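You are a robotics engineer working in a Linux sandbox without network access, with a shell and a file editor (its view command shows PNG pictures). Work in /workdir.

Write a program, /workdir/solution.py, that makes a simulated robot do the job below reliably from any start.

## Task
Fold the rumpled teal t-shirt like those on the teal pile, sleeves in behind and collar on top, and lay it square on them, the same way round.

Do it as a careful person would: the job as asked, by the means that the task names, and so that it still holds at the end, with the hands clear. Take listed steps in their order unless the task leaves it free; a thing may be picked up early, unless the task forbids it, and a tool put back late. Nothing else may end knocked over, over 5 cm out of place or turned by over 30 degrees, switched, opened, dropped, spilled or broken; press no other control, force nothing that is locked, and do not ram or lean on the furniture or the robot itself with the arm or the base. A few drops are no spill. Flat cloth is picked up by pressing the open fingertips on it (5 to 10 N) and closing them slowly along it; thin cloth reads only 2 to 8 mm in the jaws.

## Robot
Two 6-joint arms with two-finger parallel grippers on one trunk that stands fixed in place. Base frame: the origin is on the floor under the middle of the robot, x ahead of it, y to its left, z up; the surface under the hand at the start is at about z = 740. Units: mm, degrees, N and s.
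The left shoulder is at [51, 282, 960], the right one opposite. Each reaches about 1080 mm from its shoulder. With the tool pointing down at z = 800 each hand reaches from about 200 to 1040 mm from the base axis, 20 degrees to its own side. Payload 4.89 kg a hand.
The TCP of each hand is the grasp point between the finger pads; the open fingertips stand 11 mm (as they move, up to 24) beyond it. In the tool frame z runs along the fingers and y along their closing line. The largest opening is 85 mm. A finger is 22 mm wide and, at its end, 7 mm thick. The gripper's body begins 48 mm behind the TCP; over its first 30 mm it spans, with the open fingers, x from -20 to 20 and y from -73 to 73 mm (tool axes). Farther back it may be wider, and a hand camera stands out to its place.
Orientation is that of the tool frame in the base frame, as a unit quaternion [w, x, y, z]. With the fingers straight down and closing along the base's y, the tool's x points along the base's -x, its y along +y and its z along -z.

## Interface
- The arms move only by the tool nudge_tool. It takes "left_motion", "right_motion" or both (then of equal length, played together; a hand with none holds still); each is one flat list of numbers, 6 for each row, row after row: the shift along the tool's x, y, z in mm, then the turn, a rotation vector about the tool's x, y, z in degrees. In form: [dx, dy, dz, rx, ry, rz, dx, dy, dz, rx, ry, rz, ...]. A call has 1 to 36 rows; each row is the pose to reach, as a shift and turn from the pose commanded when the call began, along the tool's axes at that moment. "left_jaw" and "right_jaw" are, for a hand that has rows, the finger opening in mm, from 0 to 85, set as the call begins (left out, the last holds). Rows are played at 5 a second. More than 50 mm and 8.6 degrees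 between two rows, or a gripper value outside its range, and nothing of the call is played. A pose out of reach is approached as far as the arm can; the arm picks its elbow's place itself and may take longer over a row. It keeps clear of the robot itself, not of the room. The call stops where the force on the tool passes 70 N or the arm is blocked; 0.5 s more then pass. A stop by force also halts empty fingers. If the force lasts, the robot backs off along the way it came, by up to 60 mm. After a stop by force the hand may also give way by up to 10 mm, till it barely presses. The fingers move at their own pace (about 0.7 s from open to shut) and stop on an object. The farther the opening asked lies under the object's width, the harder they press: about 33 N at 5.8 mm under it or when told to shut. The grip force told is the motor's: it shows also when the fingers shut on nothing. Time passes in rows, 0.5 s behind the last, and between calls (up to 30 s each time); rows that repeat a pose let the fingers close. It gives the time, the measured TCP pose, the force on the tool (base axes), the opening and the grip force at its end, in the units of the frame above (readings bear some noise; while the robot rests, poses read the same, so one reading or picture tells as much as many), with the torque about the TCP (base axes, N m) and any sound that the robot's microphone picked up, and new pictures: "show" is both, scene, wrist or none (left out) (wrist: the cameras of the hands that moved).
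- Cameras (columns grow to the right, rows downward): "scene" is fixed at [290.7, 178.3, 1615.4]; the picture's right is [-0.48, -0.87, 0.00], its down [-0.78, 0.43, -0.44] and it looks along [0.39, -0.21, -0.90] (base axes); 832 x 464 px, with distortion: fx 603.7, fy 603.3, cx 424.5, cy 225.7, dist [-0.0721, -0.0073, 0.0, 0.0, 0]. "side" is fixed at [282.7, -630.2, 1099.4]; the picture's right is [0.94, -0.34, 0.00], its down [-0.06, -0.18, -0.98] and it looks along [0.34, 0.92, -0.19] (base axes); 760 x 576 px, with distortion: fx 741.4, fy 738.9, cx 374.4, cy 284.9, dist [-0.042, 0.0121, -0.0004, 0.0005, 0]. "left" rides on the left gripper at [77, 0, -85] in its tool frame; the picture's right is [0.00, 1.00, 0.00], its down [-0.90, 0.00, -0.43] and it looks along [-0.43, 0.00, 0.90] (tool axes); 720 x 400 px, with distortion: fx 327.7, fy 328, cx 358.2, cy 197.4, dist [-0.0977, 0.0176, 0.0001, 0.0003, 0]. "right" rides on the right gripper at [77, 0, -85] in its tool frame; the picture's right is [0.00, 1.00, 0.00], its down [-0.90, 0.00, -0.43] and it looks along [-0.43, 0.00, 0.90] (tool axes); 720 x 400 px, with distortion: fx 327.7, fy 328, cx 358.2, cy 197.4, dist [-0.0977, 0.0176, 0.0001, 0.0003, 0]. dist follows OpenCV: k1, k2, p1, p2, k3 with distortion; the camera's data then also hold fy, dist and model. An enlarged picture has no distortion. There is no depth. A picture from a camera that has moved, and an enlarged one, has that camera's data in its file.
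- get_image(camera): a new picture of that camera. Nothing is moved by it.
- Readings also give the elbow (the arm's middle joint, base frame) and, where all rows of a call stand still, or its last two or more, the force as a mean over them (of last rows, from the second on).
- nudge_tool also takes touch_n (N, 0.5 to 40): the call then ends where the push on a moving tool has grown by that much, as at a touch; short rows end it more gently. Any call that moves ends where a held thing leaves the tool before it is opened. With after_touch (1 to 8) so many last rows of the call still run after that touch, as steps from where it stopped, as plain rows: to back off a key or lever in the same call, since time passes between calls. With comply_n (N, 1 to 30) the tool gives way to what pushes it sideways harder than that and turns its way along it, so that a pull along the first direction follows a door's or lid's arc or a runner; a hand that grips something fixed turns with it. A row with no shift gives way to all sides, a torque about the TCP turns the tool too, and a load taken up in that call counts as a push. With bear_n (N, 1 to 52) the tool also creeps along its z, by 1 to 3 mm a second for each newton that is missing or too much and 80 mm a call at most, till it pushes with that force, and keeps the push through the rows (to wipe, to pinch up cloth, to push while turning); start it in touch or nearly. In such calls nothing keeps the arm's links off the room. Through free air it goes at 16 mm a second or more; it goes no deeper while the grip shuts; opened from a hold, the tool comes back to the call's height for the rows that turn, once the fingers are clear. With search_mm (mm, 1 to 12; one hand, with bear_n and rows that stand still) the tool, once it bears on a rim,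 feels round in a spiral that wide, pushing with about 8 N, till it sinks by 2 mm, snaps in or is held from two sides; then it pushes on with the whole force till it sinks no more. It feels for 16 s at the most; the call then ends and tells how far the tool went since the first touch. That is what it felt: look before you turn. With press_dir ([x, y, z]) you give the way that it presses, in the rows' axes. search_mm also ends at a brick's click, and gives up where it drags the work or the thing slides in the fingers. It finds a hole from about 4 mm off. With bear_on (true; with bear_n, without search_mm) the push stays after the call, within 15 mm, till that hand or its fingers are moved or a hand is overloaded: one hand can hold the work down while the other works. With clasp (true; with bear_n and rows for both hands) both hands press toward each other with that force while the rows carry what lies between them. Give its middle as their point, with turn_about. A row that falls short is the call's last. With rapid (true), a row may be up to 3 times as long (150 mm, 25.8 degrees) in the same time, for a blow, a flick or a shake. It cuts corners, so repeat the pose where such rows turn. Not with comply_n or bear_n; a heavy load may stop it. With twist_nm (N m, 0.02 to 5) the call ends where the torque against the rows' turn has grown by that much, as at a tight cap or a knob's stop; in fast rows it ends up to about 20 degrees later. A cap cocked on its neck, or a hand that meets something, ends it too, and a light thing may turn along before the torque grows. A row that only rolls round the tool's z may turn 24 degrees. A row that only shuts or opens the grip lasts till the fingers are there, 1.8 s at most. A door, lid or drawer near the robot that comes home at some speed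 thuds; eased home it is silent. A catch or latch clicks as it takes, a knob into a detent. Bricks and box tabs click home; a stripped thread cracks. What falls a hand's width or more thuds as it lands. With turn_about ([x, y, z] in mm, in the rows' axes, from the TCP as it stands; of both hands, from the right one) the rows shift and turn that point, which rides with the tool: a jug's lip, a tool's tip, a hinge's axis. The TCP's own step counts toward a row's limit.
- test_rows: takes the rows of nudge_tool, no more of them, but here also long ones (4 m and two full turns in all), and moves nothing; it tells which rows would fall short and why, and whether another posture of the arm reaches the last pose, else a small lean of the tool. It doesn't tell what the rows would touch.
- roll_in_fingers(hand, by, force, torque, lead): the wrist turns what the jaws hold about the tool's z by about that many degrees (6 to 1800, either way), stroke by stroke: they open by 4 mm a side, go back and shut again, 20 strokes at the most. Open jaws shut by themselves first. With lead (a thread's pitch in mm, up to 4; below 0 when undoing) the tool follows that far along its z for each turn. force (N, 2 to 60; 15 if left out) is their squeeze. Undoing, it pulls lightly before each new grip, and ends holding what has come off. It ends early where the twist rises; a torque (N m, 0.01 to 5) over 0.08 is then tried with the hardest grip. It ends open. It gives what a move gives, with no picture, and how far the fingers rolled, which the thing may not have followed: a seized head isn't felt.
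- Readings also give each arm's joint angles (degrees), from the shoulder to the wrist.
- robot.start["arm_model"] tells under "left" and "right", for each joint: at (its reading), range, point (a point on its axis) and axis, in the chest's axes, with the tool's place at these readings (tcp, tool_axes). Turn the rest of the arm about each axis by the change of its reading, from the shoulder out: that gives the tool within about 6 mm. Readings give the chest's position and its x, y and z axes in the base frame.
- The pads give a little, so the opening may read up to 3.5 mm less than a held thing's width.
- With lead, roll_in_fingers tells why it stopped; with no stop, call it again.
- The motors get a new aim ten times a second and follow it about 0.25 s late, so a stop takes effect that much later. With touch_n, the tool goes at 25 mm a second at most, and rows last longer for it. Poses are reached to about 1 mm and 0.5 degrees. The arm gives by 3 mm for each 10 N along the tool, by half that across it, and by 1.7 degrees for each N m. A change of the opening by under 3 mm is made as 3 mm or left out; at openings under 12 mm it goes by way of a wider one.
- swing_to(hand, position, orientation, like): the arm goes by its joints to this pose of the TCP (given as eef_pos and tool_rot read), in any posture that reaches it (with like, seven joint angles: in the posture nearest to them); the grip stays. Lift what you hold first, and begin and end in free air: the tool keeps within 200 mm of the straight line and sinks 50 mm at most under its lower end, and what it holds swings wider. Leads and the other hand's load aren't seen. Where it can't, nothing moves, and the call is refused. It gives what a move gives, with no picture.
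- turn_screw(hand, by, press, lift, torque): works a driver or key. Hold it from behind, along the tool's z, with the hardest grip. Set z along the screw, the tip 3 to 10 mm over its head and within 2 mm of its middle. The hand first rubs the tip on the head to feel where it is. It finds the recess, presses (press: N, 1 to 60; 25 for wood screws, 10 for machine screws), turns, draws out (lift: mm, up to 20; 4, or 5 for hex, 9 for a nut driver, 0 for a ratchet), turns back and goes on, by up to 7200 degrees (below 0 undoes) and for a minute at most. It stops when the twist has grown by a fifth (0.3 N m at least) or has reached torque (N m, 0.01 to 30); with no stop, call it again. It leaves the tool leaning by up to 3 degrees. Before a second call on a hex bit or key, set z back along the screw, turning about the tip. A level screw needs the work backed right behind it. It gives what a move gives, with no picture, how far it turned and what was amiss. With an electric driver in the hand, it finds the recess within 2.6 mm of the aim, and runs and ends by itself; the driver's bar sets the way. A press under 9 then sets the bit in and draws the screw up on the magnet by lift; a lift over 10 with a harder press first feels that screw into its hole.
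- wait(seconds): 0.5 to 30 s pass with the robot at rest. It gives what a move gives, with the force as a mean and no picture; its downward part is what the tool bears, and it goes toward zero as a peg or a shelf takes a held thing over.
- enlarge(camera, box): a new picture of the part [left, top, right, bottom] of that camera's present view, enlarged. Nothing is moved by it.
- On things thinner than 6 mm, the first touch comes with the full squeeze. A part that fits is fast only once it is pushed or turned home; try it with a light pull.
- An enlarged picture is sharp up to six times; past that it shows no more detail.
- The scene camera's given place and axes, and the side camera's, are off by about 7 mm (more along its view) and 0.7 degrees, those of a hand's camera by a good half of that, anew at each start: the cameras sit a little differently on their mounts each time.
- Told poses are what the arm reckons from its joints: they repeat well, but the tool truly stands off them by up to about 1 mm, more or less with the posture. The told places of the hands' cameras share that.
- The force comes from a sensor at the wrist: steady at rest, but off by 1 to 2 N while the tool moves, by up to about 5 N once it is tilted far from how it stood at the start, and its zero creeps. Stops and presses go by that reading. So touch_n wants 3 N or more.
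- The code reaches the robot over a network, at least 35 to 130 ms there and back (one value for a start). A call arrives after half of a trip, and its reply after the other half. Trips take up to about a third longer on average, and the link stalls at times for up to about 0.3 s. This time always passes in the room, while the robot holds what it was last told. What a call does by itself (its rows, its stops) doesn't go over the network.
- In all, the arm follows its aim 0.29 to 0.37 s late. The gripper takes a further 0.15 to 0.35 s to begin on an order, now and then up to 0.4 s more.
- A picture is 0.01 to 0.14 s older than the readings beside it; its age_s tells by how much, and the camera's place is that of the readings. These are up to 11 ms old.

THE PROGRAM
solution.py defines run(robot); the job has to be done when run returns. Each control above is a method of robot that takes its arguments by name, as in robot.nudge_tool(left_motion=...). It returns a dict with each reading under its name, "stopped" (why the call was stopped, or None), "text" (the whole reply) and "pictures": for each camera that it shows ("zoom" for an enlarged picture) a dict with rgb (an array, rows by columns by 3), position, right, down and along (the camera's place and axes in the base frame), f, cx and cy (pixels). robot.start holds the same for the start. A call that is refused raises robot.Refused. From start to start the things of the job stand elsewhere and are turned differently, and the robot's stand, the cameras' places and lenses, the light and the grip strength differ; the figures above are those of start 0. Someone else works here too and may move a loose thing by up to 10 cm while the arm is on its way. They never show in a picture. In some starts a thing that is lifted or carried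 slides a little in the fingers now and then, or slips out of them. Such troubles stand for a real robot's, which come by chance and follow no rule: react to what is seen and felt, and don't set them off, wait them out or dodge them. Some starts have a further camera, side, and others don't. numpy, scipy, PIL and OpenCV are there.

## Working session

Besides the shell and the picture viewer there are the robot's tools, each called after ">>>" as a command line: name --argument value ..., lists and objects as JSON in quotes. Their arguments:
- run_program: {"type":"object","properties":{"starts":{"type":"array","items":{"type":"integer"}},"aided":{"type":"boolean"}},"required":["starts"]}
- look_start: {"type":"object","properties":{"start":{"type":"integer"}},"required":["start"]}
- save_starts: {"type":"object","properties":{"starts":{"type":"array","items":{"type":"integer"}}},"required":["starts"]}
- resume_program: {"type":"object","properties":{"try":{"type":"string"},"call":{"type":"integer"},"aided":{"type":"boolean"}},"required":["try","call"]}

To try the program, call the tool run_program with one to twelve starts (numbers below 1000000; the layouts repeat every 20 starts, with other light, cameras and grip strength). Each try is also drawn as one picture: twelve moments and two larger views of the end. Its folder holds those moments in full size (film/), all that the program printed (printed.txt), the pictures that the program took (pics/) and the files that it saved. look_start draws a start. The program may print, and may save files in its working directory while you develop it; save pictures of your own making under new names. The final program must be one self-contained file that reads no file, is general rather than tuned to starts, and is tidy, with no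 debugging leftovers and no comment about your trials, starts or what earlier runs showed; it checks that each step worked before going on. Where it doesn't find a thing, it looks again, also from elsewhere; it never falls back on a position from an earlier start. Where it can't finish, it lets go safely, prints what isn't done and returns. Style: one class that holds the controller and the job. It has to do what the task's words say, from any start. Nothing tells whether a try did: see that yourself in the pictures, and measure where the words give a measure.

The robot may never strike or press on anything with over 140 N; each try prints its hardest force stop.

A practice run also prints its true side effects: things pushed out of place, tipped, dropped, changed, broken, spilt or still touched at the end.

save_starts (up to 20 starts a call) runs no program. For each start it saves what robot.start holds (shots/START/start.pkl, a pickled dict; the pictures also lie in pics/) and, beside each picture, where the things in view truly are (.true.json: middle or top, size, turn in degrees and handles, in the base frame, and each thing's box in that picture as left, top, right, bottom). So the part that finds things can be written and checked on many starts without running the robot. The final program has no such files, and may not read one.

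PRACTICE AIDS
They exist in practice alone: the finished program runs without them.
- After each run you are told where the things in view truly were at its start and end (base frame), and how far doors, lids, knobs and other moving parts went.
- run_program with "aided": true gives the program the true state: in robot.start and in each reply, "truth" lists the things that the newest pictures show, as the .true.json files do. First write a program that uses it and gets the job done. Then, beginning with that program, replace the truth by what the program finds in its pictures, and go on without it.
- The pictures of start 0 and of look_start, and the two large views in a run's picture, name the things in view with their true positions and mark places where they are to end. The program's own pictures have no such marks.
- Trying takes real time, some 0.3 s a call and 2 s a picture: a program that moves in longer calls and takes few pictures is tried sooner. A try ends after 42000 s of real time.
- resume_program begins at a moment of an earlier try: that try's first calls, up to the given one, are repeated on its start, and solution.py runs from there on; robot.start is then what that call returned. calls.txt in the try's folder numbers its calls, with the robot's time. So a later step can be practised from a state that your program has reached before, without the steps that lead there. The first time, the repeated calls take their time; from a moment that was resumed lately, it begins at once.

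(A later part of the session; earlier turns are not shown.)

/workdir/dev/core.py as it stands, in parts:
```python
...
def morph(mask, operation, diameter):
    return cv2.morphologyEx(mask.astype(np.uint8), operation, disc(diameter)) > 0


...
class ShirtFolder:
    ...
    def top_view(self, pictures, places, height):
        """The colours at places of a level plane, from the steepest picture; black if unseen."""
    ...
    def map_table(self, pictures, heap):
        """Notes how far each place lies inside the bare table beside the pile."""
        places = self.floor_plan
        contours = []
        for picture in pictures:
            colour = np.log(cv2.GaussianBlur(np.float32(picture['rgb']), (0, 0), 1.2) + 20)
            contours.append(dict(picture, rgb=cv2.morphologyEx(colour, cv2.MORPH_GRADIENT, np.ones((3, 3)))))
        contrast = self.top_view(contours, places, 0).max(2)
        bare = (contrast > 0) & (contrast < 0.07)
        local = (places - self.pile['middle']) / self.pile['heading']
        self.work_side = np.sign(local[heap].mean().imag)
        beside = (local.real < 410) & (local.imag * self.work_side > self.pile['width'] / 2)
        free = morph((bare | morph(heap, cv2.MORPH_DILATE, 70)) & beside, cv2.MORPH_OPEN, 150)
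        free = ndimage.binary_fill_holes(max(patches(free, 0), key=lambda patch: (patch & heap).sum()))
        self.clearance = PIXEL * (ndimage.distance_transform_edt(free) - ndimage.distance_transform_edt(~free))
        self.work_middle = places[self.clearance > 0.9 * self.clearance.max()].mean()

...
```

```bash
cd /workdir; for f in dev/wrap.py dev/batch3.py dev/mock.py dev/mockrun.py /tmp/m3.py solution.py tools/lg.py tools/vs.py tools/off.py tools/top.py; do echo "=== $f"; cat $f; done
```

```text
=== dev/wrap.py
"""Logging wrapper for practice runs."""
import os,re,time,pickle,traceback,inspect,numpy as np
import core
from core import *
class TimeUp(Exception): pass
def R(x): return np.round(x).astype(int).tolist() if not np.iscomplexobj(x) else complex(np.round(x))
class Spy:
    def __init__(s,r,limit):
        s.r=r; s.start=r.start; s.Refused=r.Refused; s.calls=[]; s.t0=time.time(); s.f=open('log.txt','a'); s.t=r.start['t']; s.limit=limit; s.truth=None; s.n=0; s.np=0; s.index=[]
    def log(s,*a): print('[%d|%.0f|%.1f]'%(s.n,time.time()-s.t0,s.t),*a,file=s.f,flush=True)
    def where(s):
        return '/'.join(f.function for f in reversed(inspect.stack(0)) if f.filename.endswith('core.py') and f.function not in('send','do_job','spread','move'))
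    def call(s,n,k,extra=False):
        if time.time()-s.t0>s.limit and not extra: raise TimeUp
        o=getattr(s.r,n)(**k); s.n+=1; s.t=o.get('t',s.t); w=s.where()
        if not extra: s.calls.append((n,k,o))
        if 'left_eef_pos' in o:
            s.log(w,' '.join('%s%s F%s w%.1f'%(h[0].upper(),R(o[h+'_eef_pos']),R(o[h+'_contact_force']),o[h+'_grip_width']) for h in HANDS),o['stopped'] or '', *['| '+l[:160] for l in o.get('text','').split('\n') if re.search('short|reach|block|clear',l)])
        for c,p in (o.get('pictures') or {}).items():
            s.np+=1; name='v%03d_%s.jpg'%(s.n,c); cv2.imwrite(name,p['rgb'][...,::-1],[1,92]); s.index.append((name,w,s.t,{a:b for a,b in p.items() if a!='rgb'}))
        for t in o.get('truth') or []:
            if t['name']=='teal t-shirt':
                if not s.truth or t.get('own_corners')!=s.truth.get('own_corners'): s.log('   TRUTH',{a:b for a,b in t.items() if a not in('box','name')})
                s.truth=t
        return o
    def __getattr__(s,n): return lambda **k:s.call(n,k)
    def snap(s,*cams):
        for c in cams:
            if c in s.start['pictures']: s.call('get_image',dict(camera=c),True)
    def dump(s): pickle.dump((s.start,s.calls),open('calls.pkl','wb')); pickle.dump(s.index,open('index.pkl','wb'))
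class Logged(ShirtFolder):
    V={}
    def log(s,*a): s.robot.log('  ',*a)
    def holding(s): return any(0.3<s.reading[h+'_grip_width']<20 for h in HANDS)
    def move(s,*st,**k):
        if s.V.get('split') and k.get('speed')==250 and len(st)>4:
            n=len(st)//3
            for part in (st[:n],st[n:2*n],st[2*n:]): super().move(*part,**dict(k,ramp=0.2)); s.robot.snap('side','scene')
            return []
        o=super().move(*st,**k)
        if s.holding() and k.get('speed')in(120,250,350,380,400): s.robot.snap('side','scene')
        return o
    def plan(s,*a):
        o,h=super().plan(*a); s.log('plan',R(o),R(np.angle(h,deg=True))); return o,h
    def find_corner(s,*a):
        t,i=super().find_corner(*a); s.log('corner',R(t),R(np.angle(i,deg=True))); return t,i
    def see_end(s,*a):
        p,t=super().see_end(*a); s.log('end',R(t),'expected',R(a[1])); return p,t
    def pull_taut(s,*a):
        o=super().pull_taut(*a); s.log('TAUT',round(o),s.holders()); s.story.append('T%d'%o); s.robot.snap('side','scene'); return o
    def fit_shoulders(s,*a):
        o=super().fit_shoulders(*a); s.log('fit',round(o[0],1),R(o[1]),R(np.angle(o[2],deg=True))); return o
    def take_heap(s): s.story.append('heap'); return super().take_heap()
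    def take_tail(s): s.story.append('tail'); return super().take_tail()
    def fold_in_half(s,*a): s.story.append('half'); return super().fold_in_half(*a)
    def fold_onto_pile(s,*a): s.story.append('pile'); return super().fold_onto_pile(*a)
    def note(s,t): s.log('TROUBLE',t); s.story.append('!'+str(t)[:28]); s.robot.snap('side','scene')
    story=[]
    def match_print(s,*a,**k):
        t=super().match_print(*a,**k); s.log('match',R(t[0]),round(np.angle(t[1],deg=True),1),round(float(t[2]),2)); return t
    def survey(s):
        o=super().survey(); s.log('survey',round(s.table,1),round(s.pile_top,1),{k:np.round(v,2) for k,v in s.pile.items() if k!='stamp'},np.round(s.eye_error,1)); return o
    def let_go(s):
        s.log('LET GO')
        if time.time()-s.robot.t0>s.V.get('last_start',1e9): raise TimeUp
        super().let_go()
def drive(robot,cls,limit,job=lambda f:f.do_job()):
    spy=Spy(robot,limit); f=cls(spy)
    try: job(f)
    except TimeUp: print('time up',round(spy.t))
    except Exception: spy.log(traceback.format_exc()); print(traceback.format_exc()[-200:])
    try: spy.snap('scene','side')
    finally:
        spy.dump(); pickle.dump({k:v for k,v in f.__dict__.items() if k not in('robot',)},open('state.pkl','wb')); print(*f.story,'end',round(spy.t),round(time.time()-spy.t0))
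def start_number():
    m=re.search(r'start(\d+)',os.getcwd()); return int(m.group(1)) if m else 0
=== dev/batch3.py
from wrap import *
VAR={0:dict(split=1),5:dict(long=1),7:dict(left=1),8:dict(left=1,lean=(34,45),split=1),2:{},10:{},17:dict(split=1),14:dict(drag='y'),13:dict(drag='press'),6:dict(drag='x'),3:dict(drag='y'),1:dict(drag='x')}
class F(Logged):
    min_lean=0
    def first_hand(s,t): return s.eye if s.V.get('left') else super().first_hand(t)
    def check_half(s,p,f,c):
        s.log('half fold',round(f),'collar',round(c),'length',round(c-f),round(s.pile['length'])); s.story.append('L%d'%(c-f))
        if abs(c-f-s.pile['length'])>60: raise RuntimeError('half length')
    def shoulder_edge(s,pts,across):
        if across<0: s.log('top edge',[round(pts.real[abs(pts.imag-a)<3].max(initial=-999)) for a in range(-320,321,40)])
        return super().shoulder_edge(pts,across)
    def pinch_stop(s,hand,place,facing,opening,level):
        if s.min_lean: l=s.min_lean*toward(facing,s.outward(hand,place)); return place,level+s.tip_depth(opening,l),facing,l
        return super().pinch_stop(hand,place,facing,opening,level)
    def shoulder_pinch(s,g,up):
        s.up=up; s.story.append('up' if up else 'down')
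        if not up: s.min_lean=s.V.get('lean',(0,0))[0]
        try: s.pinch(g)
        finally: s.min_lean=0
    def half_stages(s,origin,heading,*a):
        st=s.abreast(origin,heading,*a); l=0 if s.up else s.V.get('lean',(0,0))[1]
        return [{h:(*v[:3],-l*min(1,.4+.3*i)*heading) for h,v in x.items()} for i,x in enumerate(st)]
    def side_way(s,half):
        w=super().side_way(half)
        return w[:3]+((half+24,280,35,45),(half+5,250,35,45))+w[5:] if s.V.get('long') else w
    def offset(s,short=0):
        h=s.pile['heading']; away=-1j*s.work_side*h
        places=grid(s.pile['lettering']-short*away,h,200,200)
        ink=s.cloth_and_ink(s.top_view(s.look(s.pile['middle']-short*away,h),places,s.pile_top+12))[1]
        p,t,sc=s.match_print(places,ink); o=(p-s.pile['lettering'])/h; s.log('OFFSET',R(o),round(np.angle(t/h,deg=True),1)); s.story.append('off%s'%R(o)); return -(o*h/away).real,sc
    def draw_over(s,d):
        m,sc=s.offset(d); s.robot.snap('side','scene')
        if sc>.6 and abs(m-d)<45: d=m
        mode=s.V.get('drag','y'); hand,h=s.eye,s.pile['heading']; away=-1j*s.work_side*h
        if mode=='y': return super().draw_over(d)
        place=s.pile['middle']+away*(s.pile['width']/2-d-25)
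        if mode=='x':
            s.pinch({hand:(place,away)},opening=50,level=s.pile_top+5); s.check_grip(hand); z=s.pile_top+36
            s.move({hand:(place,z,away,0)},{hand:(place+away*d,z,away,25*away)},speed=120); s.release(hand,opening=45)
        else:
            l=20*away; z=s.pile_top+8+s.tip_depth(85,l)
            s.move({hand:(place,z+80,away,l)},jaws={hand:85}); s.move({hand:(place,z,away,l)},speed=200)
            inv=s.axes_of(hand).inv(); n=int(d/16)+1
            s.send({hand:[[0]*6]*3+[np.r_[inv.apply([(away*x).real,(away*x).imag,0]),0,0,0] for x in np.linspace(0,d,n+1)[1:]]},bear_n=5)
            s.robot.snap('side','scene'); s.release(hand,opening=85)
    def do_job(s):
        s.shirt=s.survey()
        for _ in range(4):
            try: s.fold_onto_pile(*s.fold_in_half(*s.spread())); s.offset(); return
            except RuntimeError as t: s.note(t); s.let_go()
def run(robot):
    F.V=dict(VAR.get(start_number()%20,VAR[0]),last_start=7000)
    drive(robot,F,11000)
=== dev/mock.py
"""Kinematic stand-in with a flat-picture renderer: catches program errors, reach and clearance trouble."""
import sys,pickle,json,numpy as np,cv2
from scipy.spatial.transform import Rotation as Rot
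H=('left','right'); BASE={'left':np.array([60.,420,960]),'right':np.array([60.,-420,960])}; SG={'left':-1,'right':1}
PILES={k:(650+386j,1) for k in (0,5,7,8,9,18,19)}
PILES.update({2:(450+386j,1),4:(550+386j,1),10:(800+386j,1),14:(800+436j,1),15:(800+436j,1),16:(700+436j,1),17:(750+436j,1),13:(750+486j,1),6:(700+536j,1),3:(750+586j,1),11:(750+586j,1),1:(600+736j,1),12:(850-250j,np.exp(-.25j*np.pi))})
def links(h,p,R):
    z=R[:,2]; W=p-242*z; d=W-BASE[h]; r=np.hypot(d[0],d[1])
    psi=np.arctan2(d[1],d[0])-SG[h]*np.arcsin(min(1,134/r)); n=np.array([-np.sin(psi),np.cos(psi),0]); u=np.array([np.cos(psi),np.sin(psi),0])
    a5=np.cross(z,n); a5/=np.linalg.norm(a5); W2=W-100*a5; W1=W2-SG[h]*134*n; v=W1-BASE[h]; D=np.linalg.norm(v)
    al=np.arctan2(v[2],v@u)+np.arccos(np.clip((425**2+D*D-392**2)/(2*425*D),-1,1)); E=BASE[h]+425*(np.cos(al)*u+np.array([0,0,np.sin(al)]))
    i=SG[h]*138*n; cam=p+R@[77,0,-85]
    roll=np.degrees(np.arctan2(a5@R[:,1],-a5@R[:,0]))
    return dict(reach=D,roll=roll,caps=[(BASE[h]+i,E+i,55),(E+i,E,55),(E,W1,45),(W1-SG[h]*15*n,W2,46),(W2,W,46),(W+0*z,p-75*z,45),(p-63*z-45*R[:,1],p-63*z+45*R[:,1],20),(p-100*z,cam,22),(p-48*z,p+15*z,10)])
def pts(L): return np.array([np.r_[a+(b-a)*t,r] for a,b,r in L['caps'] for t in np.linspace(0,1,7)])
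TEAL=(55,105,103)
SHIRT=np.array([0+246j,430+240j,400+285j,545+345j,625+238j,685+80j,668+40j]); SHIRT=np.r_[SHIRT,np.conj(SHIRT[::-1])]
class Mock:
    Refused=ValueError; verbose=True
    def __init__(s,k):
        s.k=k; s.start=pickle.load(open(f'/workdir/shots/{k}/start.pkl','rb')); s.d={a:b for a,b in s.start.items() if a!='pictures'}; s.d['t']=0
        s.P,s.E=PILES[k]; s.warn={}; s.stage=''; s.pics=[]
        T=[t for t in json.load(open(f'/workdir/shots/{k}/pics/000_scene.true.json'))['things'] if t['name']=='teal t-shirt'][0]
        c=complex(*T['centre'][:2]); s.draw([c+np.exp(1j*np.arange(9)*.7)*np.array([130,100,140,110,150,100,140,120,135])],(c+20*s.E,s.E))
        s.cmd={h:s.pose(h) for h in H}
    def px(s,p): q=(np.asarray(p)-s.P)/s.E; return np.stack([(q.imag+1500)/2,(q.real+900)/2],-1)
    def poly(s,p,c): cv2.fillPoly(s.tex,[np.int32(np.round(s.px(p)*16))],c,cv2.LINE_AA,4)
    def rect(s,o,e,a0,a1,b0,b1,c): s.poly(o+e*np.array([a0+1j*b0,a1+1j*b0,a1+1j*b1,a0+1j*b1]),c)
    def stamp(s,o,e):
        W=(205,205,195)
        for b in np.linspace(-86,86,16): s.rect(o,e,-10,10,b-3,b+3,W)
        for b in np.linspace(-66,66,16): s.rect(o,e,-38,-32,b-2,b+2,W)
        s.rect(o,e,25,105,-22,22,W); s.rect(o,e,29,101,-18,18,TEAL); s.rect(o,e,45,85,-3,3,(200,180,60))
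    def draw(s,polys,stamp=None):
        s.tex=np.full((900,1100,3),30,np.uint8); R=lambda *a:s.rect(s.P,s.E,*a)
        R(-250,900,-1290,700,(170,165,155)); R(-190,-30,-1000,-745,(170,140,30)); R(0,110,-1020,-835,(150,60,40)); R(230,420,-1250,-830,(90,90,90))
        for p in polys: s.poly(p,TEAL)
        if stamp: s.stamp(*stamp)
        s.low=s.tex; s.tex=np.zeros_like(s.low)
        s.poly(s.P+s.E*np.array([-182+141j,158+141j,182+80j,168,182-80j,158-141j,-182-141j]),TEAL); s.stamp(s.P-85*s.E,s.E); s.top=s.tex
    def pose(s,h):
        q=s.d[h+'_tool_rot']; return np.array(s.d[h+'_eef_pos'],float),Rot.from_quat([*q[1:],q[0]]).as_matrix()
    def picture(s,h):
        p,R=s.pose(h); c=dict(position=p+R@[77,0,-85],right=R@[0,1,0],down=R@[-.903,0,-.43],along=R@[-.43,0,.903],f=328.,fy=328.,cx=358.,cy=197.,dist=[0,0,0,0,0])
        v,u=np.mgrid[:400,:720]; ray=((u-358)/328)[...,None]*c['right']+((v-197)/328)[...,None]*c['down']+c['along']; out=[]
        for z,tex in ((742,s.low),(777,s.top)):
            t=(z-c['position'][2])/np.minimum(ray[...,2],-1e-3); q=np.float32(s.px(c['position'][0]+t*ray[...,0]+1j*(c['position'][1]+t*ray[...,1])))
            out.append(cv2.remap(tex,q[...,0],q[...,1],cv2.INTER_LINEAR))
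        c['rgb']=np.where(out[1][...,1:2]>60,out[1],out[0]); s.pics.append(c); return c
    def note(s,what,v):
        key=(s.stage,what)
        if round(float(v))>s.warn.get(key,(0,))[0]: s.warn[key]=(round(float(v)),)+tuple(int(x) for h in H for x in s.now[h][0]-[s.P.real,s.P.imag,740]) if s.verbose else (round(float(v)),)
    def check(s,poses):
        Q={}; s.now=poses
        for h in H:
            L=links(h,*poses[h]); Q[h]=q=pts(L)
            if L['reach']>812: s.note(h+' reach',L['reach']-812)
            if L['reach']<200: s.note(h+' near',200-L['reach'])
            if abs(L['roll'])>172: s.note(h+' roll',abs(L['roll']))
            loc=(q[:,0]+1j*q[:,1]-s.P)/s.E
            for nm,v in (('wall',(loc.imag+q[:,3]).max()-234),('backwall',(loc.real+q[:,3]).max()-465),('table',(745-q[:-7,2]+q[:-7,3])[loc.real[:-7]>-280].max(initial=-1)),
                 ('clutter',np.minimum.reduce([-820-loc.imag+q[:,3],loc.real+q[:,3]+10,np.where(loc.real+q[:,3]>220,1020,880)-q[:,2]+q[:,3]]).max())):
                if v>0: s.note(h+' '+nm,v)
        g=(np.linalg.norm(Q['left'][:,None,:3]-Q['right'][None,:,:3],axis=2)-Q['left'][:,None,3]-Q['right'][None,:,3]).min()
        if g<45: s.note('arms close',45-g)
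    def nudge_tool(s,**k):
        rows={h:np.reshape(k[h+'_motion'],(-1,6)) for h in H if h+'_motion' in k}; n=len(next(iter(rows.values()))); assert 1<=n<=36 and all(len(r)==n for r in rows.values())
        m=3 if k.get('rapid') else 1; cur=dict(s.cmd); s.d['stopped']=None
        for i in range(n):
            for h,r in rows.items():
                p0,R0=s.cmd[h]; p=p0+R0@r[i,:3]; R=R0@Rot.from_rotvec(r[i,3:],degrees=True).as_matrix()
                if np.linalg.norm(p-cur[h][0])>50*m or np.degrees(Rot.from_matrix(cur[h][1].T@R).magnitude())>8.6*m: s.note('ROW TOO LONG',np.degrees(Rot.from_matrix(cur[h][1].T@R).magnitude()))
                cur[h]=(p,R)
                if 'touch_n' in k:
                    q=(complex(*p[:2])-s.P)/s.E; z=803 if abs(q.real)<180 and abs(q.imag)<140 else 764
                    if p[2]<z: p[2]=z; s.d['stopped']='touch'
            s.check(cur)
            if s.d['stopped']: break
        s.cmd=cur; s.d['t']+=n*.2+.65
        for h in rows:
            p,R=cur[h]; q=Rot.from_matrix(R).as_quat(); s.d[h+'_eef_pos']=p.round(1).tolist(); s.d[h+'_tool_rot']=[q[3],*q[:3]]
            s.d[h+'_contact_force']=[0,0,8 if p[2]<770 else 0]
            if h+'_jaw' in k:
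                if k[h+'_jaw']==0: s.d['t']+=1.6/len(rows)
                s.d[h+'_grip_width']=max(k[h+'_jaw'],2)
        line=cur['left'][0]-cur['right'][0]; sp=np.linalg.norm(line)
        if getattr(s,'taut',None) and min(cur[h][0][2] for h in H)>1000:
            T=max(sp-s.taut,0)*.2*line/sp; s.d['left_contact_force']=(-T).tolist(); s.d['right_contact_force']=T.tolist()
        s.before_picture()
        return dict(s.d,pictures={h:s.picture(h) for h in rows} if k.get('show') else {})
    def before_picture(s): pass
    def get_image(s,camera): s.before_picture(); return {'pictures':{camera:s.picture(camera)}}
=== dev/mockrun.py
import sys,traceback,numpy as np
sys.path.insert(0,'/workdir/dev')
import core
from core import *
from mock import Mock,SHIRT
class F(ShirtFolder):
    pending=None; k=0
    def stage(s,n): s.robot.stage=n; s.times.append((n,round(s.robot.d['t'])))
    def note(s,t): print('  trouble',s.robot.stage,t); s.n+=1; assert s.n<3
    def take_heap(s): s.stage('heap'); return super().take_heap()
    def first_hand(s,t): return s.eye if s.flip else super().first_hand(t)
    def take_tail(s): s.stage('tail'); return super().take_tail()
    def lay_out(s):
        s.k+=1; s.stage('lay%d'%s.k); s.robot.taut=(780,680,480)[min(s.k,3)-1]; return super().lay_out()
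    def plan(s,*a):
        o,h=super().plan(*a); m=s.robot; s.plans.append((m.stage,complex(np.round((o-m.P)/m.E)),round(np.angle(h/m.E,deg=True))))
        if m.stage=='tail': m.draw([o+h*np.array([-560,-480-60j,0-50j,50j,-480+60j])])
        if m.stage=='lay1':
            l=s.lat*SIDE[s.holders()[0]]; m.draw([o+h*np.array([90+1j*l,280+1j*l+130j,280+230j,400+230j,400-230j,280-230j,280+1j*l-130j])])
        if m.stage=='lay2': m.draw([o+h*np.array([30+246j,30-246j,400-240j,400+240j])])
        if m.stage=='lay3':
            e=-h; hem=o+h*(685+max(-70,(390-o.real)/h.real)); P=SHIRT.copy(); P=np.where(P.real<240,240+1j*P.imag,P)
            m.draw([hem+e*P],None if s.flip else (hem+e*425,e))
        if m.stage=='half':
            L=s.pile['length']+8; hem=o+h*(L/2-685)
            P=SHIRT.copy(); P=np.where(P.real<685-L,685-L+1j*P.imag,P); m.taut=370
            m.draw([hem+h*P],(hem+h*425,h))
        return o,h
    def check_half(s,p,f,c): s.plans.append(('len',round(c-f)))
    def side_stages(s,*a):
        o=super().side_stages(*a); s.plans.append(('short',o[1])); return o
def go(k,flip=False,lat=0):
    m=Mock(k); f=F(m); f.times=[]; f.plans=[]; f.flip=flip; f.lat=lat; f.n=0
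    try:
        f.stage('survey'); f.shirt=f.survey()
        fr=f.spread()
        f.stage('half'); fr=f.fold_in_half(*fr)
        f.stage('pile'); f.fold_onto_pile(*fr)
        f.stage('end')
    except Exception: print(traceback.format_exc()[-300:])
    print(k,m.P,f.times[-1],*['%s %s %s'%(p+('',))[:3] for p in f.plans if p[0] not in('lay2','lay3','len')]); print('   warn',*['%s %s'%(' '.join(a),str(b).replace(' ','')) for a,b in m.warn.items() if b[0]>5 and a[0]!='survey'],flush=True)
    return m,f
if __name__=='__main__':
    for k in map(int,sys.argv[1:]): m,f=go(k,False,170); go(k,True,-170)
    print(f.times)
=== /tmp/m3.py
import sys,os; sys.path.insert(0,'/workdir/dev'); os.makedirs('/tmp/mk',exist_ok=True); os.chdir('/tmp/mk')
import importlib,mockrun,wrap; B=importlib.import_module(sys.argv[1])
from mock import Mock
class Sp(wrap.Spy):
    def __getattr__(s,n): return getattr(s.r,n) if n in('P','E','draw','d','stage') else super().__getattr__(n)
    def __setattr__(s,n,v): setattr(s.r,n,v) if n in('stage','taut') else object.__setattr__(s,n,v)
    def snap(s,*c): pass
class G(mockrun.F,B.F):
    note=B.F.note
    def fold_in_half(s,*a): s.stage('half'); return super().fold_in_half(*a)
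    def fold_onto_pile(s,*a): s.stage('pile'); return super().fold_onto_pile(*a)
for k in map(int,sys.argv[2:]):
    m=Mock(k); G.V=B.VAR[k]; f=G(Sp(m,1e9)); f.story=[]; f.times=[]; f.plans=[]; f.flip=bool(G.V.get('left')); f.lat=0; f.n=0; m.stage='survey'
    f.do_job(); print(k,*f.story,round(m.d['t']),{' '.join(a):b for a,b in m.warn.items() if b[0]>5 and a[0]!='survey'})
=== solution.py
import sys
sys.path.insert(0,'/workdir/dev')
from batch3 import run
=== tools/lg.py
import sys,re
run=sys.argv[1]; a,b=int(sys.argv[2]),int(sys.argv[3]); 
for l in open(f'/workdir/runs/{run}/log.txt'):
    m=re.match(r'\[(\d+)\|(\d+)\|([\d.]+)\](.*)',l)
    if not m: print(l.rstrip()[:200]); continue
    if not a<=int(m[1])<=b: continue
    t=m[4]
    if 'TRUTH' in t:
        if len(sys.argv)>4:
            d=eval(t[t.index('{'):]); print(m[1],'   T',[[round(v) for v in c] for c in d['own_corners']],[round(v) for v in d['neck']],d.get('lies_open'))
        continue
    t=re.sub(r'take_\w+|fold_in_half|fold_onto_pile',lambda k:k[0].split('_')[-1],t).replace(', ',',').replace('','')
    print(m[1],m[3],t.strip()[:230])
=== tools/vs.py
"""vs.py run first last cams cols w : sheet of logged pictures"""
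import sys,pickle,os
sys.path.insert(0,'/workdir/tools')
from sheet import sheet
def pick(run,a,b,cams):
    idx=pickle.load(open(f'/workdir/runs/{run}/index.pkl','rb'))
    return [(f'/workdir/runs/{run}/{n}',f'{run[4:]} {n[1:-4]} {w[:24]}') for n,w,t,c in idx if a<=int(n[1:4])<=b and n[5:-4] in cams]
if __name__=='__main__':
    run,a,b,cams,cols,w=sys.argv[1:7]; L=pick(run,int(a),int(b),cams.split(','))
    sheet([f for f,_ in L],sys.argv[7] if len(sys.argv)>7 else '/workdir/view/a.png',int(cols),int(w),[l for _,l in L]); print(len(L))
=== tools/off.py
import sys,pickle,numpy as np,cv2
sys.path.insert(0,'/workdir/dev'); sys.path.insert(0,'/workdir/tools')
from core import *
from top import cam
def load(run):
    f=ShirtFolder.__new__(ShirtFolder); f.__dict__.update(pickle.load(open(f'/workdir/runs/{run}/state.pkl','rb'))); return f
def pic(run,n):
    c=cam(run,n); c['rgb']=c['rgb'][...,::-1].copy(); return c
def index(run): return pickle.load(open(f'/workdir/runs/{run}/index.pkl','rb'))
def centre(c):
    p=np.array(c['position']); r=np.array(c['along'])+np.array(c['down'])*(117-c['cy'])/c['f']; q=p+r*(744-p[2])/r[2]; return complex(*q[:2])
def tile(f,c,mid,marks,label,hl=240,hw=400,z=4):
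    v=np.uint8(np.clip(f.top_view([c],grid(mid,1,hl,hw),z)*1.3,0,255))[::-1,::-1,::-1].copy()
    for p,col in marks: cv2.circle(v,(int((mid.imag+hw-p.imag)/2),int((mid.real+hl-p.real)/2)),4,col,-1)
    cv2.putText(v,label,(3,12),0,.45,(0,0,255),1); return v
def save(T,n,name='/workdir/view/a.png'):
    T=T+[0*T[0]]*(-len(T)%n); cv2.imwrite(name,np.vstack([np.hstack(T[i:i+n]) for i in range(0,len(T),n)]))
=== tools/top.py
import sys,pickle,numpy as np,cv2
sys.path.insert(0,'/workdir/tools')
from geo import ortho
def cam(run,n):
    idx=pickle.load(open(f'/workdir/runs/{run}/index.pkl','rb'))
    name,w,t,c=[i for i in idx if (i[0][1:-4]==n if isinstance(n,str) else int(i[0][1:4])==n)][0]
    return dict(c,rgb=cv2.imread(f'/workdir/runs/{run}/{name}'))
def top(run,n,mid,z=745,h=250,res=1,gain=1.6):
    im=ortho(cam(run,n),mid.real-h,mid.real+h,mid.imag-h,mid.imag+h,z,res); return cv2.convertScaleAbs(im,alpha=gain)
def px(p,mid,h=250,res=1): return (int((mid.imag+h-p.imag)/res),int((mid.real+h-p.real)/res))
```

```bash
cd /workdir; python3 - <<'E'
import re
s=open('dev/core.py').read()
s=s.replace("""            contours.append(dict(picture, rgb=cv2.morphologyEx(colour, cv2.MORPH_GRADIENT, np.ones((3, 3)))))
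        contrast = self.top_view(contours, places, 0).max(2)
        bare = (contrast > 0) & (contrast < 0.07)
""","""            contours.append(dict(picture, rgb=1 - cv2.morphologyEx(colour, cv2.MORPH_GRADIENT, np.ones((3, 3)))))
        bare = self.top_view(contours, places, 0).min(2) > 0.93
""")
open('dev/core.py','w').write(s)
E
time python3 dev/mockrun.py 0 2 4 10 17 2>&1 | cut -c1-600 | head -40
```

```text
0 (650+386j) ('end', 143) tail (282-670j) -45 lay1 (-118-446j) 0 half (10-462j) 145 short 0 
   warn pile arms close (16,122,-61,490,-159,-61,490)
0 (650+386j) ('end', 145) tail (234-238j) 45 lay1 (-118-446j) 0 half (42-430j) 75 short 0 
   warn pile arms close (16,122,-61,490,-159,-61,490)
2 (450+386j) ('end', 142) tail (242-718j) -55 lay1 (-110-446j) 0 half (98-430j) 105 short 0 
   warn lay1 right clutter (10,176,-107,236,176,-784,236)
2 (450+386j) ('end', 144) tail (322-270j) 45 lay1 (-110-446j) 0 half (114-430j) 75 short 0 
   warn lay1 right clutter (10,176,-107,236,176,-784,236)
4 (550+386j) ('end', 141) tail (270-670j) -45 lay1 (-114-446j) 0 half (62-414j) 105 short 0 
   warn
4 (550+386j) ('end', 144) tail (238-254j) 45 lay1 (-114-446j) 0 half (78-462j) 55 short 0 
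   warn
10 (800+386j) ('end', 145) tail (260-702j) -45 lay1 (-156-446j) 0 half (-92-446j) 145 short 0 
   warn
10 (800+386j) ('end', 144) tail (244-238j) 35 lay1 (-156-446j) 0 half (-60-414j) 75 short 0 
   warn
17 (750+436j) ('end', 142) tail (278-688j) -45 lay1 (-106-448j) 0 half (-42-368j) 105 short 0 
   warn lay1 right clutter (10,181,-111,235,181,-784,235)
17 (750+436j) ('end', 144) tail (278-272j) 35 lay1 (-106-448j) 0 half (-26-448j) 75 short 0 
   warn lay1 right clutter (10,181,-111,235,181,-784,235)
[('survey', 0), ('heap', 27), ('tail', 38), ('lay1', 52), ('lay2', 72), ('lay3', 94), ('half', 106), ('pile', 123), ('end', 142)]
real	0m48.714s
user	0m48.920s
sys	0m1.449s
```

```bash
cd /workdir; (time python3 dev/mockrun.py 14 13 6 3 1 16 2>&1 | cut -c1-500 | head -40); cat tools/maps.py; python3 tools/maps.py 'runs/009_*' | head -20
```

```text
14 (800+436j) ('end', 155) tail (244-704j) -45 lay1 (-156-448j) 0 half (-76-368j) 105 short 95 
   warn
14 (800+436j) ('end', 157) tail (212-208j) 45 lay1 (-156-448j) 0 half (-60-464j) 75 short 95 
   warn
13 (750+486j) ('end', 154) tail (262-722j) -45 lay1 (-426-450j) 0 half (-186-482j) 115 short 115 
   warn
13 (750+486j) ('end', 157) tail (246-242j) 45 lay1 (-426-450j) 0 half (-58-482j) 65 short 115 
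   warn
6 (700+536j) ('end', 154) tail (152-724j) -45 lay1 (-392-452j) 0 half (-120-516j) 105 short 135 
   warn lay2 left near (18,-349,-217,22,-349,-686,22) lay3 left near (10,-349,-217,49,-349,-686,49)
6 (700+536j) ('end', 156) tail (248-244j) 45 lay1 (-392-452j) 0 half (-8-468j) 55 short 135 
   warn lay2 left near (18,-349,-217,22,-349,-686,22) lay3 left near (10,-349,-217,49,-349,-686,49)
3 (750+586j) ('end', 156) tail (278-726j) -35 lay1 (-138-454j) 0 half (-42-486j) 105 short 215 
   warn
3 (750+586j) ('end', 157) tail (246-246j) 45 lay1 (-138-454j) 0 half (-26-438j) 35 short 215 
   warn
1 (600+736j) ('end', 158) tail (332-684j) -25 lay1 (-116-444j) 0 half (12-492j) 105 short 290 
   warn pile right clutter (55,115,-337,30,188,-610,31) pile arms close (27,123,-408,542,-158,-408,542)
1 (600+736j) ('end', 159) tail (236-252j) 45 lay1 (-116-444j) 0 half (60-508j) 35 short 290 
   warn half right clutter (44,40,-294,77,254,-599,77) pile arms close (27,123,-408,542,-158,-408,542)
16 (700+436j) ('end', 142) tail (280-672j) -45 lay1 (-104-448j) 0 half (-8-384j) 105 short 0 
   warn lay1 right clutter (10,183,-111,235,183,-784,235)
16 (700+436j) ('end', 145) tail (248-240j) 45 lay1 (-104-448j) 0 half (24-448j) 75 short 0 
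   warn lay1 right clutter (10,183,-111,235,183,-784,235)
[('survey', 0), ('heap', 27), ('tail', 38), ('lay1', 52), ('lay2', 71), ('lay3', 93), ('half', 105), ('pile', 122), ('end', 142)]
import sys,pickle,glob,numpy as np,cv2
sys.path.insert(0,'/workdir/dev'); sys.path.insert(0,'/workdir/tools')
from core import *
from top import cam
out=[]
for fn in sorted(glob.glob(sys.argv[1]+'/state.pkl')):
    run=fn[5:-10]
    f=ShirtFolder.__new__(ShirtFolder); f.__dict__.update(pickle.load(open(fn,'rb')))
    P=[]
    for n in ('001','002','003'):
        for h in HANDS:
            c=cam(run,f'{n}_{h}'); c['rgb']=c['rgb'][...,::-1].copy(); P.append(c)
    places=f.floor_plan; view=f.top_view(P,places,10)
    found=patches(morph(f.cloth_and_ink(view)[0],cv2.MORPH_OPEN,30),20000)[:2]
    heap,pile=sorted(found,key=lambda patch: patch.sum()/np.prod(f.box(places[patch])[2:]))
    f.map_table(P,heap)
    v=np.uint8(np.clip(f.top_view(P,places,0),0,255))[...,::-1].copy()
    cs,_=cv2.findContours(np.uint8(f.clearance>0),cv2.RETR_LIST,cv2.CHAIN_APPROX_NONE); cv2.drawContours(v,cs,-1,(0,0,255),3)
    v=cv2.resize(v[::-1,::-1],(380,208),interpolation=cv2.INTER_AREA); cv2.putText(v,run+str(np.round((f.work_middle-f.pile['middle'])/f.pile['heading'])),(3,200),0,.45,(0,255,255),1); out.append(v)
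out+=[0*out[0]]*(-len(out)%5)
cv2.imwrite('view/a.png',np.vstack([np.hstack(out[i:i+5]) for i in range(0,len(out),5)]))
real	0m45.388s
user	0m45.852s
sys	0m1.279s
```

```bash
cd /workdir; python3 tools/maps.py 'runs/00[79]_*' | head -20
```

```text
(no output)
```

View /workdir/view/a.png

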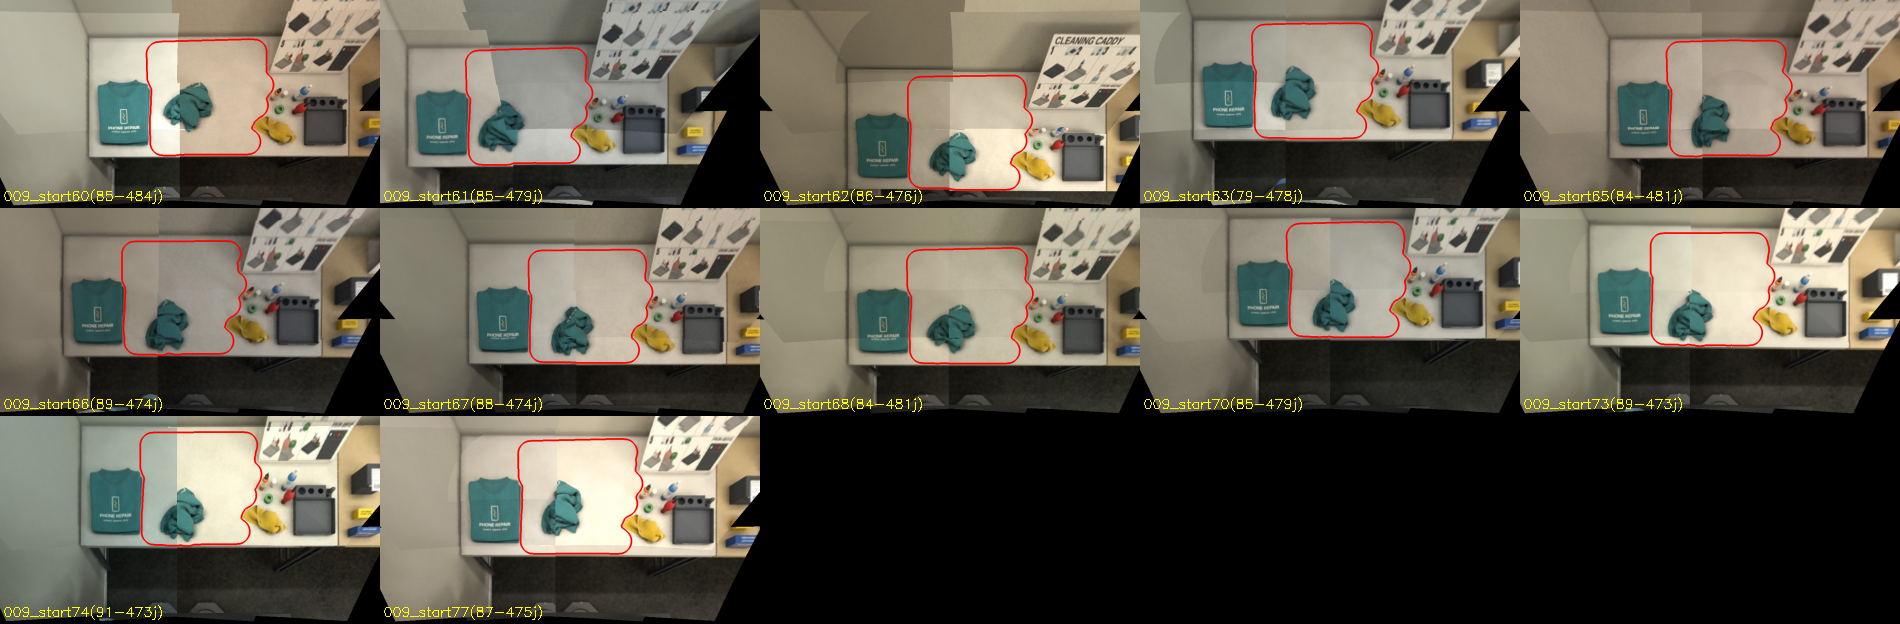

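```bash
cd /workdir; python3 - <<'E'
s=open('dev/core.py').read()
s=s.replace("""        bare = self.top_view(contours, places, 0).min(2) > 0.93
""","""        bare = self.top_view(contours, places, 0).min(2) > 0.93
        brightness = self.top_view(pictures, places, 0).mean(2)
        bare &= brightness > 0.45 * np.median(brightness[bare & morph(heap, cv2.MORPH_DILATE, 200)])
""")
open('dev/core.py','w').write(s)
E
python3 tools/maps.py 'runs/009_*'; python3 dev/mockrun.py 13 6 2>&1 | cut -c1-400 | head; sed -n 1,60p runs/009_start66/log.txt | cut -c1-200 | head -5; python3 tools/lg.py 009_start66 60 140 | cut -c1-170 | head -90
```

```text
13 (750+486j) ('end', 155) tail (262-722j) -45 lay1 (-122-450j) 0 half (-42-418j) 105 short 115 
   warn
13 (750+486j) ('end', 157) tail (246-242j) 45 lay1 (-122-450j) 0 half (-26-498j) 75 short 115 
   warn
6 (700+536j) ('end', 156) tail (248-724j) -45 lay1 (-104-452j) 0 half (-8-468j) 105 short 135 
   warn lay1 right clutter (14,183,-115,235,183,-788,235)
6 (700+536j) ('end', 158) tail (248-244j) 45 lay1 (-104-452j) 0 half (24-548j) 75 short 140 
   warn lay1 right clutter (14,183,-115,235,183,-788,235) pile right clutter (12,189,-464,66,119,-735,65)
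[('survey', 0), ('heap', 27), ('tail', 38), ('lay1', 52), ('lay2', 72), ('lay3', 94), ('half', 106), ('pile', 123), ('end', 156)]
[1|12|2.2] survey L[300, 440, 1340] F[0, -1, 0] w85.2 R[299, -64, 1340] F[0, 0, -1] w85.2 
[1|12|2.2]    TRUTH {'centre': [604.0, 124.0, 779.0], 'corners': [[747.0, 138.0, 743.0], [502.0, 248.0, 750.0], [476.0, 62.0, 745.0], [662.0, 10.0, 786.0]], 'top_z': 852.0, 'own_corners': [[478.0, 164
[2|19|3.8] survey L[500, 442, 1340] F[-1, 0, 0] w85.2 R[500, -64, 1340] F[0, 0, 0] w85.2 
[3|27|5.3] survey L[560, 442, 1341] F[-1, 1, 0] w85.2 R[556, -64, 1340] F[1, 1, 2] w85.2 
[4|38|7.7] survey/measure_pile/look L[630, 519, 1274] F[0, 0, 0] w85.2 R[389, -400, 1161] F[-1, 0, -1] w85.2 
60 100.0 tail/see_end L[946,291,1069] F[0,-1,0] w3.2 R[527,-51,1234] F[0,0,-1] w40.5
60 100.0 end (554-151j) expected (568-92j)
61 102.0 tail/second/corners L[946,291,1068] F[0,1,0] w3.2 R[553,-152,995] F[0,0,-1] w40.5
61 102.0 corner (550-135j) 4
62 103.2 tail/second/corners/pinch L[946,291,1069] F[-1,0,-1] w3.2 R[569,-135,833] F[0,0,0] w40.5
63 104.6 tail/second/corners/pinch L[946,291,1069] F[0,0,-1] w3.2 R[570,-133,764] F[-2,-1,8] w40.8
64 107.1 tail/second/corners/pinch/shift L[946,291,1069] F[-1,0,0] w3.2 R[571,-133,766] F[0,-1,10] w3.5
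64 107.1 plan (1060+52j) 0
65 111.8 lay_out/pull_taut L[408,354,1460] F[0,-1,-1] w3.2 R[411,-257,1456] F[0,1,-1] w3.5
66 112.9 lay_out/pull_taut L[409,383,1459] F[0,-1,-1] w3.2 R[411,-284,1460] F[0,1,-2] w3.5
67 113.9 lay_out/pull_taut L[408,407,1460] F[-1,-3,-2] w3.2 R[412,-309,1460] F[-1,2,-2] w3.5
68 114.9 lay_out/pull_taut L[408,432,1460] F[0,-5,-1] w3.2 R[412,-334,1460] F[0,5,-2] w4.0
68 114.9 TAUT 762 ['left','right']
71 118.9 lay_out L[1059,434,1051] F[-1,-3,0] w3.5 R[1062,-332,1050] F[1,5,1] w4.0
74 120.9 lay_out L[1061,272,910] F[-1,1,1] w3.2 R[1062,-168,911] F[1,1,2] w3.5
77 123.1 lay_out/release L[1024,278,968] F[-1,1,0] w45.5 R[1062,-168,911] F[1,1,2] w3.5
78 125.2 lay_out/see_end L[694,86,1249] F[0,0,0] w40.5 R[1062,-168,911] F[1,0,2] w3.5
79 126.6 lay_out/see_end L[767,104,1255] F[-1,0,0] w40.5 R[1062,-168,911] F[2,1,2] w3.5
79 126.6 end (971-116j) expected (830+51j)
79 126.6 fit 16.6 (1251-16j) 172
80 128.6 lay_out/release L[768,104,1256] F[-1,0,0] w40.5 R[1018,-179,963] F[1,2,2] w45.2
81 130.5 lay_out/corners L[942,321,1018] F[-1,0,0] w40.5 R[911,-152,1014] F[0,0,0] w40.0
81 130.5 corner (1013+298j) -12
81 130.5 corner (977-126j) 38
82 132.0 lay_out/corners/pinch L[1032,295,833] F[-1,0,0] w40.5 R[992,-115,834] F[1,0,0] w40.0
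83 133.4 lay_out/corners/pinch L[1032,293,768] F[-2,0,5] w40.8 R[992,-114,767] F[1,1,2] w40.0
84 134.3 lay_out/corners/pinch/shift L[1032,293,769] F[-1,0,5] w40.8 R[992,-114,767] F[0,1,5] w40.0
85 136.2 lay_out/corners/pinch/shift L[1032,282,770] F[-1,1,7] w6.8 R[994,-103,768] F[0,-1,7] w3.2
85 136.2 plan (1060+52j) 0
86 140.1 lay_out/pull_taut L[412,228,1459] F[0,-1,-1] w6.5 R[411,-135,1456] F[0,0,-1] w3.2
87 141.3 lay_out/pull_taut L[409,255,1460] F[0,-1,-1] w6.5 R[411,-156,1459] F[-1,1,-1] w3.2
88 142.3 lay_out/pull_taut L[410,280,1459] F[0,-1,-1] w6.5 R[412,-182,1460] F[0,1,-1] w3.2
89 143.3 lay_out/pull_taut L[409,306,1460] F[0,-1,-1] w6.5 R[410,-206,1460] F[0,0,-1] w3.2
90 144.2 lay_out/pull_taut L[408,329,1460] F[-1,-2,-2] w6.5 R[411,-232,1460] F[0,1,-2] w3.2
91 145.2 lay_out/pull_taut L[409,354,1460] F[-1,-4,-2] w6.8 R[411,-255,1460] F[0,3,-1] w2.8
92 146.3 lay_out/pull_taut L[409,380,1460] F[-1,-6,-2] w6.5 R[411,-282,1460] F[0,5,0] w3.2
92 146.3 TAUT 652 ['left','right']
95 150.0 lay_out L[1058,379,1050] F[-2,-3,-1] w6.5 R[1061,-277,1052] F[1,4,1] w2.8
98 151.6 lay_out L[1061,272,910] F[-1,0,1] w6.5 R[1063,-168,911] F[1,1,2] w2.8
101 154.0 lay_out/release L[1022,278,968] F[-1,0,0] w45.2 R[1063,-167,910] F[1,1,2] w2.8
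102 156.9 lay_out/see_end L[667,64,1238] F[-1,0,-1] w40.5 R[1063,-167,910] F[1,1,2] w2.8
103 158.1 lay_out/see_end L[719,95,1251] F[-1,0,0] w40.5 R[1063,-168,910] F[1,1,2] w2.8
103 158.1 end (889-117j) expected (750+51j)
103 158.1 fit 12.0 (1147+48j) 174
104 160.0 lay_out/release L[720,94,1251] F[-1,0,0] w40.5 R[1018,-179,962] F[1,1,2] w45.5
105 161.8 lay_out/corners L[917,338,1004] F[0,-1,-1] w40.5 R[863,-134,1005] F[0,-1,0] w40.5
105 161.8 corner (949+342j) -52
105 161.8 corner (893-117j) 39
106 163.2 lay_out/corners/pinch L[961,326,834] F[-1,-1,0] w40.5 R[907,-104,833] F[0,0,0] w40.5
107 164.6 lay_out/corners/pinch L[960,327,765] F[-1,0,3] w40.5 R[908,-105,765] F[0,-1,4] w40.8
108 165.5 lay_out/corners/pinch/shift L[960,327,765] F[-1,-1,6] w40.5 R[908,-105,765] F[-1,-1,7] w40.8
109 168.0 lay_out/corners/pinch/shift L[959,315,767] F[0,-1,8] w2.8 R[908,-104,767] F[-2,0,9] w3.5
109 168.0 plan (1060+52j) 0
110 172.9 lay_out/pull_taut L[411,245,1456] F[0,-1,-1] w2.5 R[413,-149,1456] F[0,-1,-1] w3.5
111 174.0 lay_out/pull_taut L[409,273,1461] F[0,-2,-1] w2.5 R[411,-175,1460] F[0,1,-1] w3.5
112 175.0 lay_out/pull_taut L[409,297,1459] F[0,-7,-1] w2.5 R[411,-197,1461] F[0,5,-1] w3.5
112 175.0 TAUT 487 ['left','right']
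115 178.4 lay_out L[1058,296,1152] F[-2,-4,1] w2.5 R[1062,-194,1151] F[2,5,3] w3.5
118 180.4 lay_out L[1061,271,909] F[-2,1,1] w2.5 R[1063,-167,909] F[1,1,2] w3.5
121 182.7 lay_out/release L[1024,277,966] F[0,1,1] w44.8 R[1063,-167,910] F[1,1,2] w3.5
122 184.6 lay_out/see_end L[659,48,1237] F[0,0,-1] w40.0 R[1063,-168,910] F[2,2,2] w3.5
122 184.6 end (743+61j) expected (715+50j)
122 184.6 fit 4.6 (1014+13j) -177
123 187.5 lay_out/release L[659,49,1237] F[-1,-1,0] w40.0 R[1018,-179,962] F[1,1,2] w45.2
124 191.0 half/measure_shirt/look L[698,68,1295] F[-1,0,0] w40.0 R[389,-361,1158] F[0,0,-1] w45.2
125 191.0 match (1008+7j) -176.7 0.96
125 191.0 top edge [122,150,174,196,212,228,250,242,236,242,246,228,200,136,96,58,-999]
126 194.1 half/pinch L[818,185,832] F[-1,0,-1] w40.0 R[880,-190,831] F[0,-1,0] w40.5
127 195.5 half/pinch L[818,186,765] F[-2,0,5] w40.0 R[881,-190,766] F[-1,-1,5] w40.5
128 196.7 half/pinch/shift L[820,174,767] F[0,1,7] w2.5 R[879,-178,767] F[-1,0,9] w4.5
128 196.7 plan (708+68j) 105
129 201.9 half L[832,278,1404] F[-1,0,0] w2.0 R[503,190,1405] F[2,0,0] w4.5
132 207.6 half L[841,226,772] F[-1,0,1] w2.0 R[512,136,773] F[0,-1,2] w4.0
```

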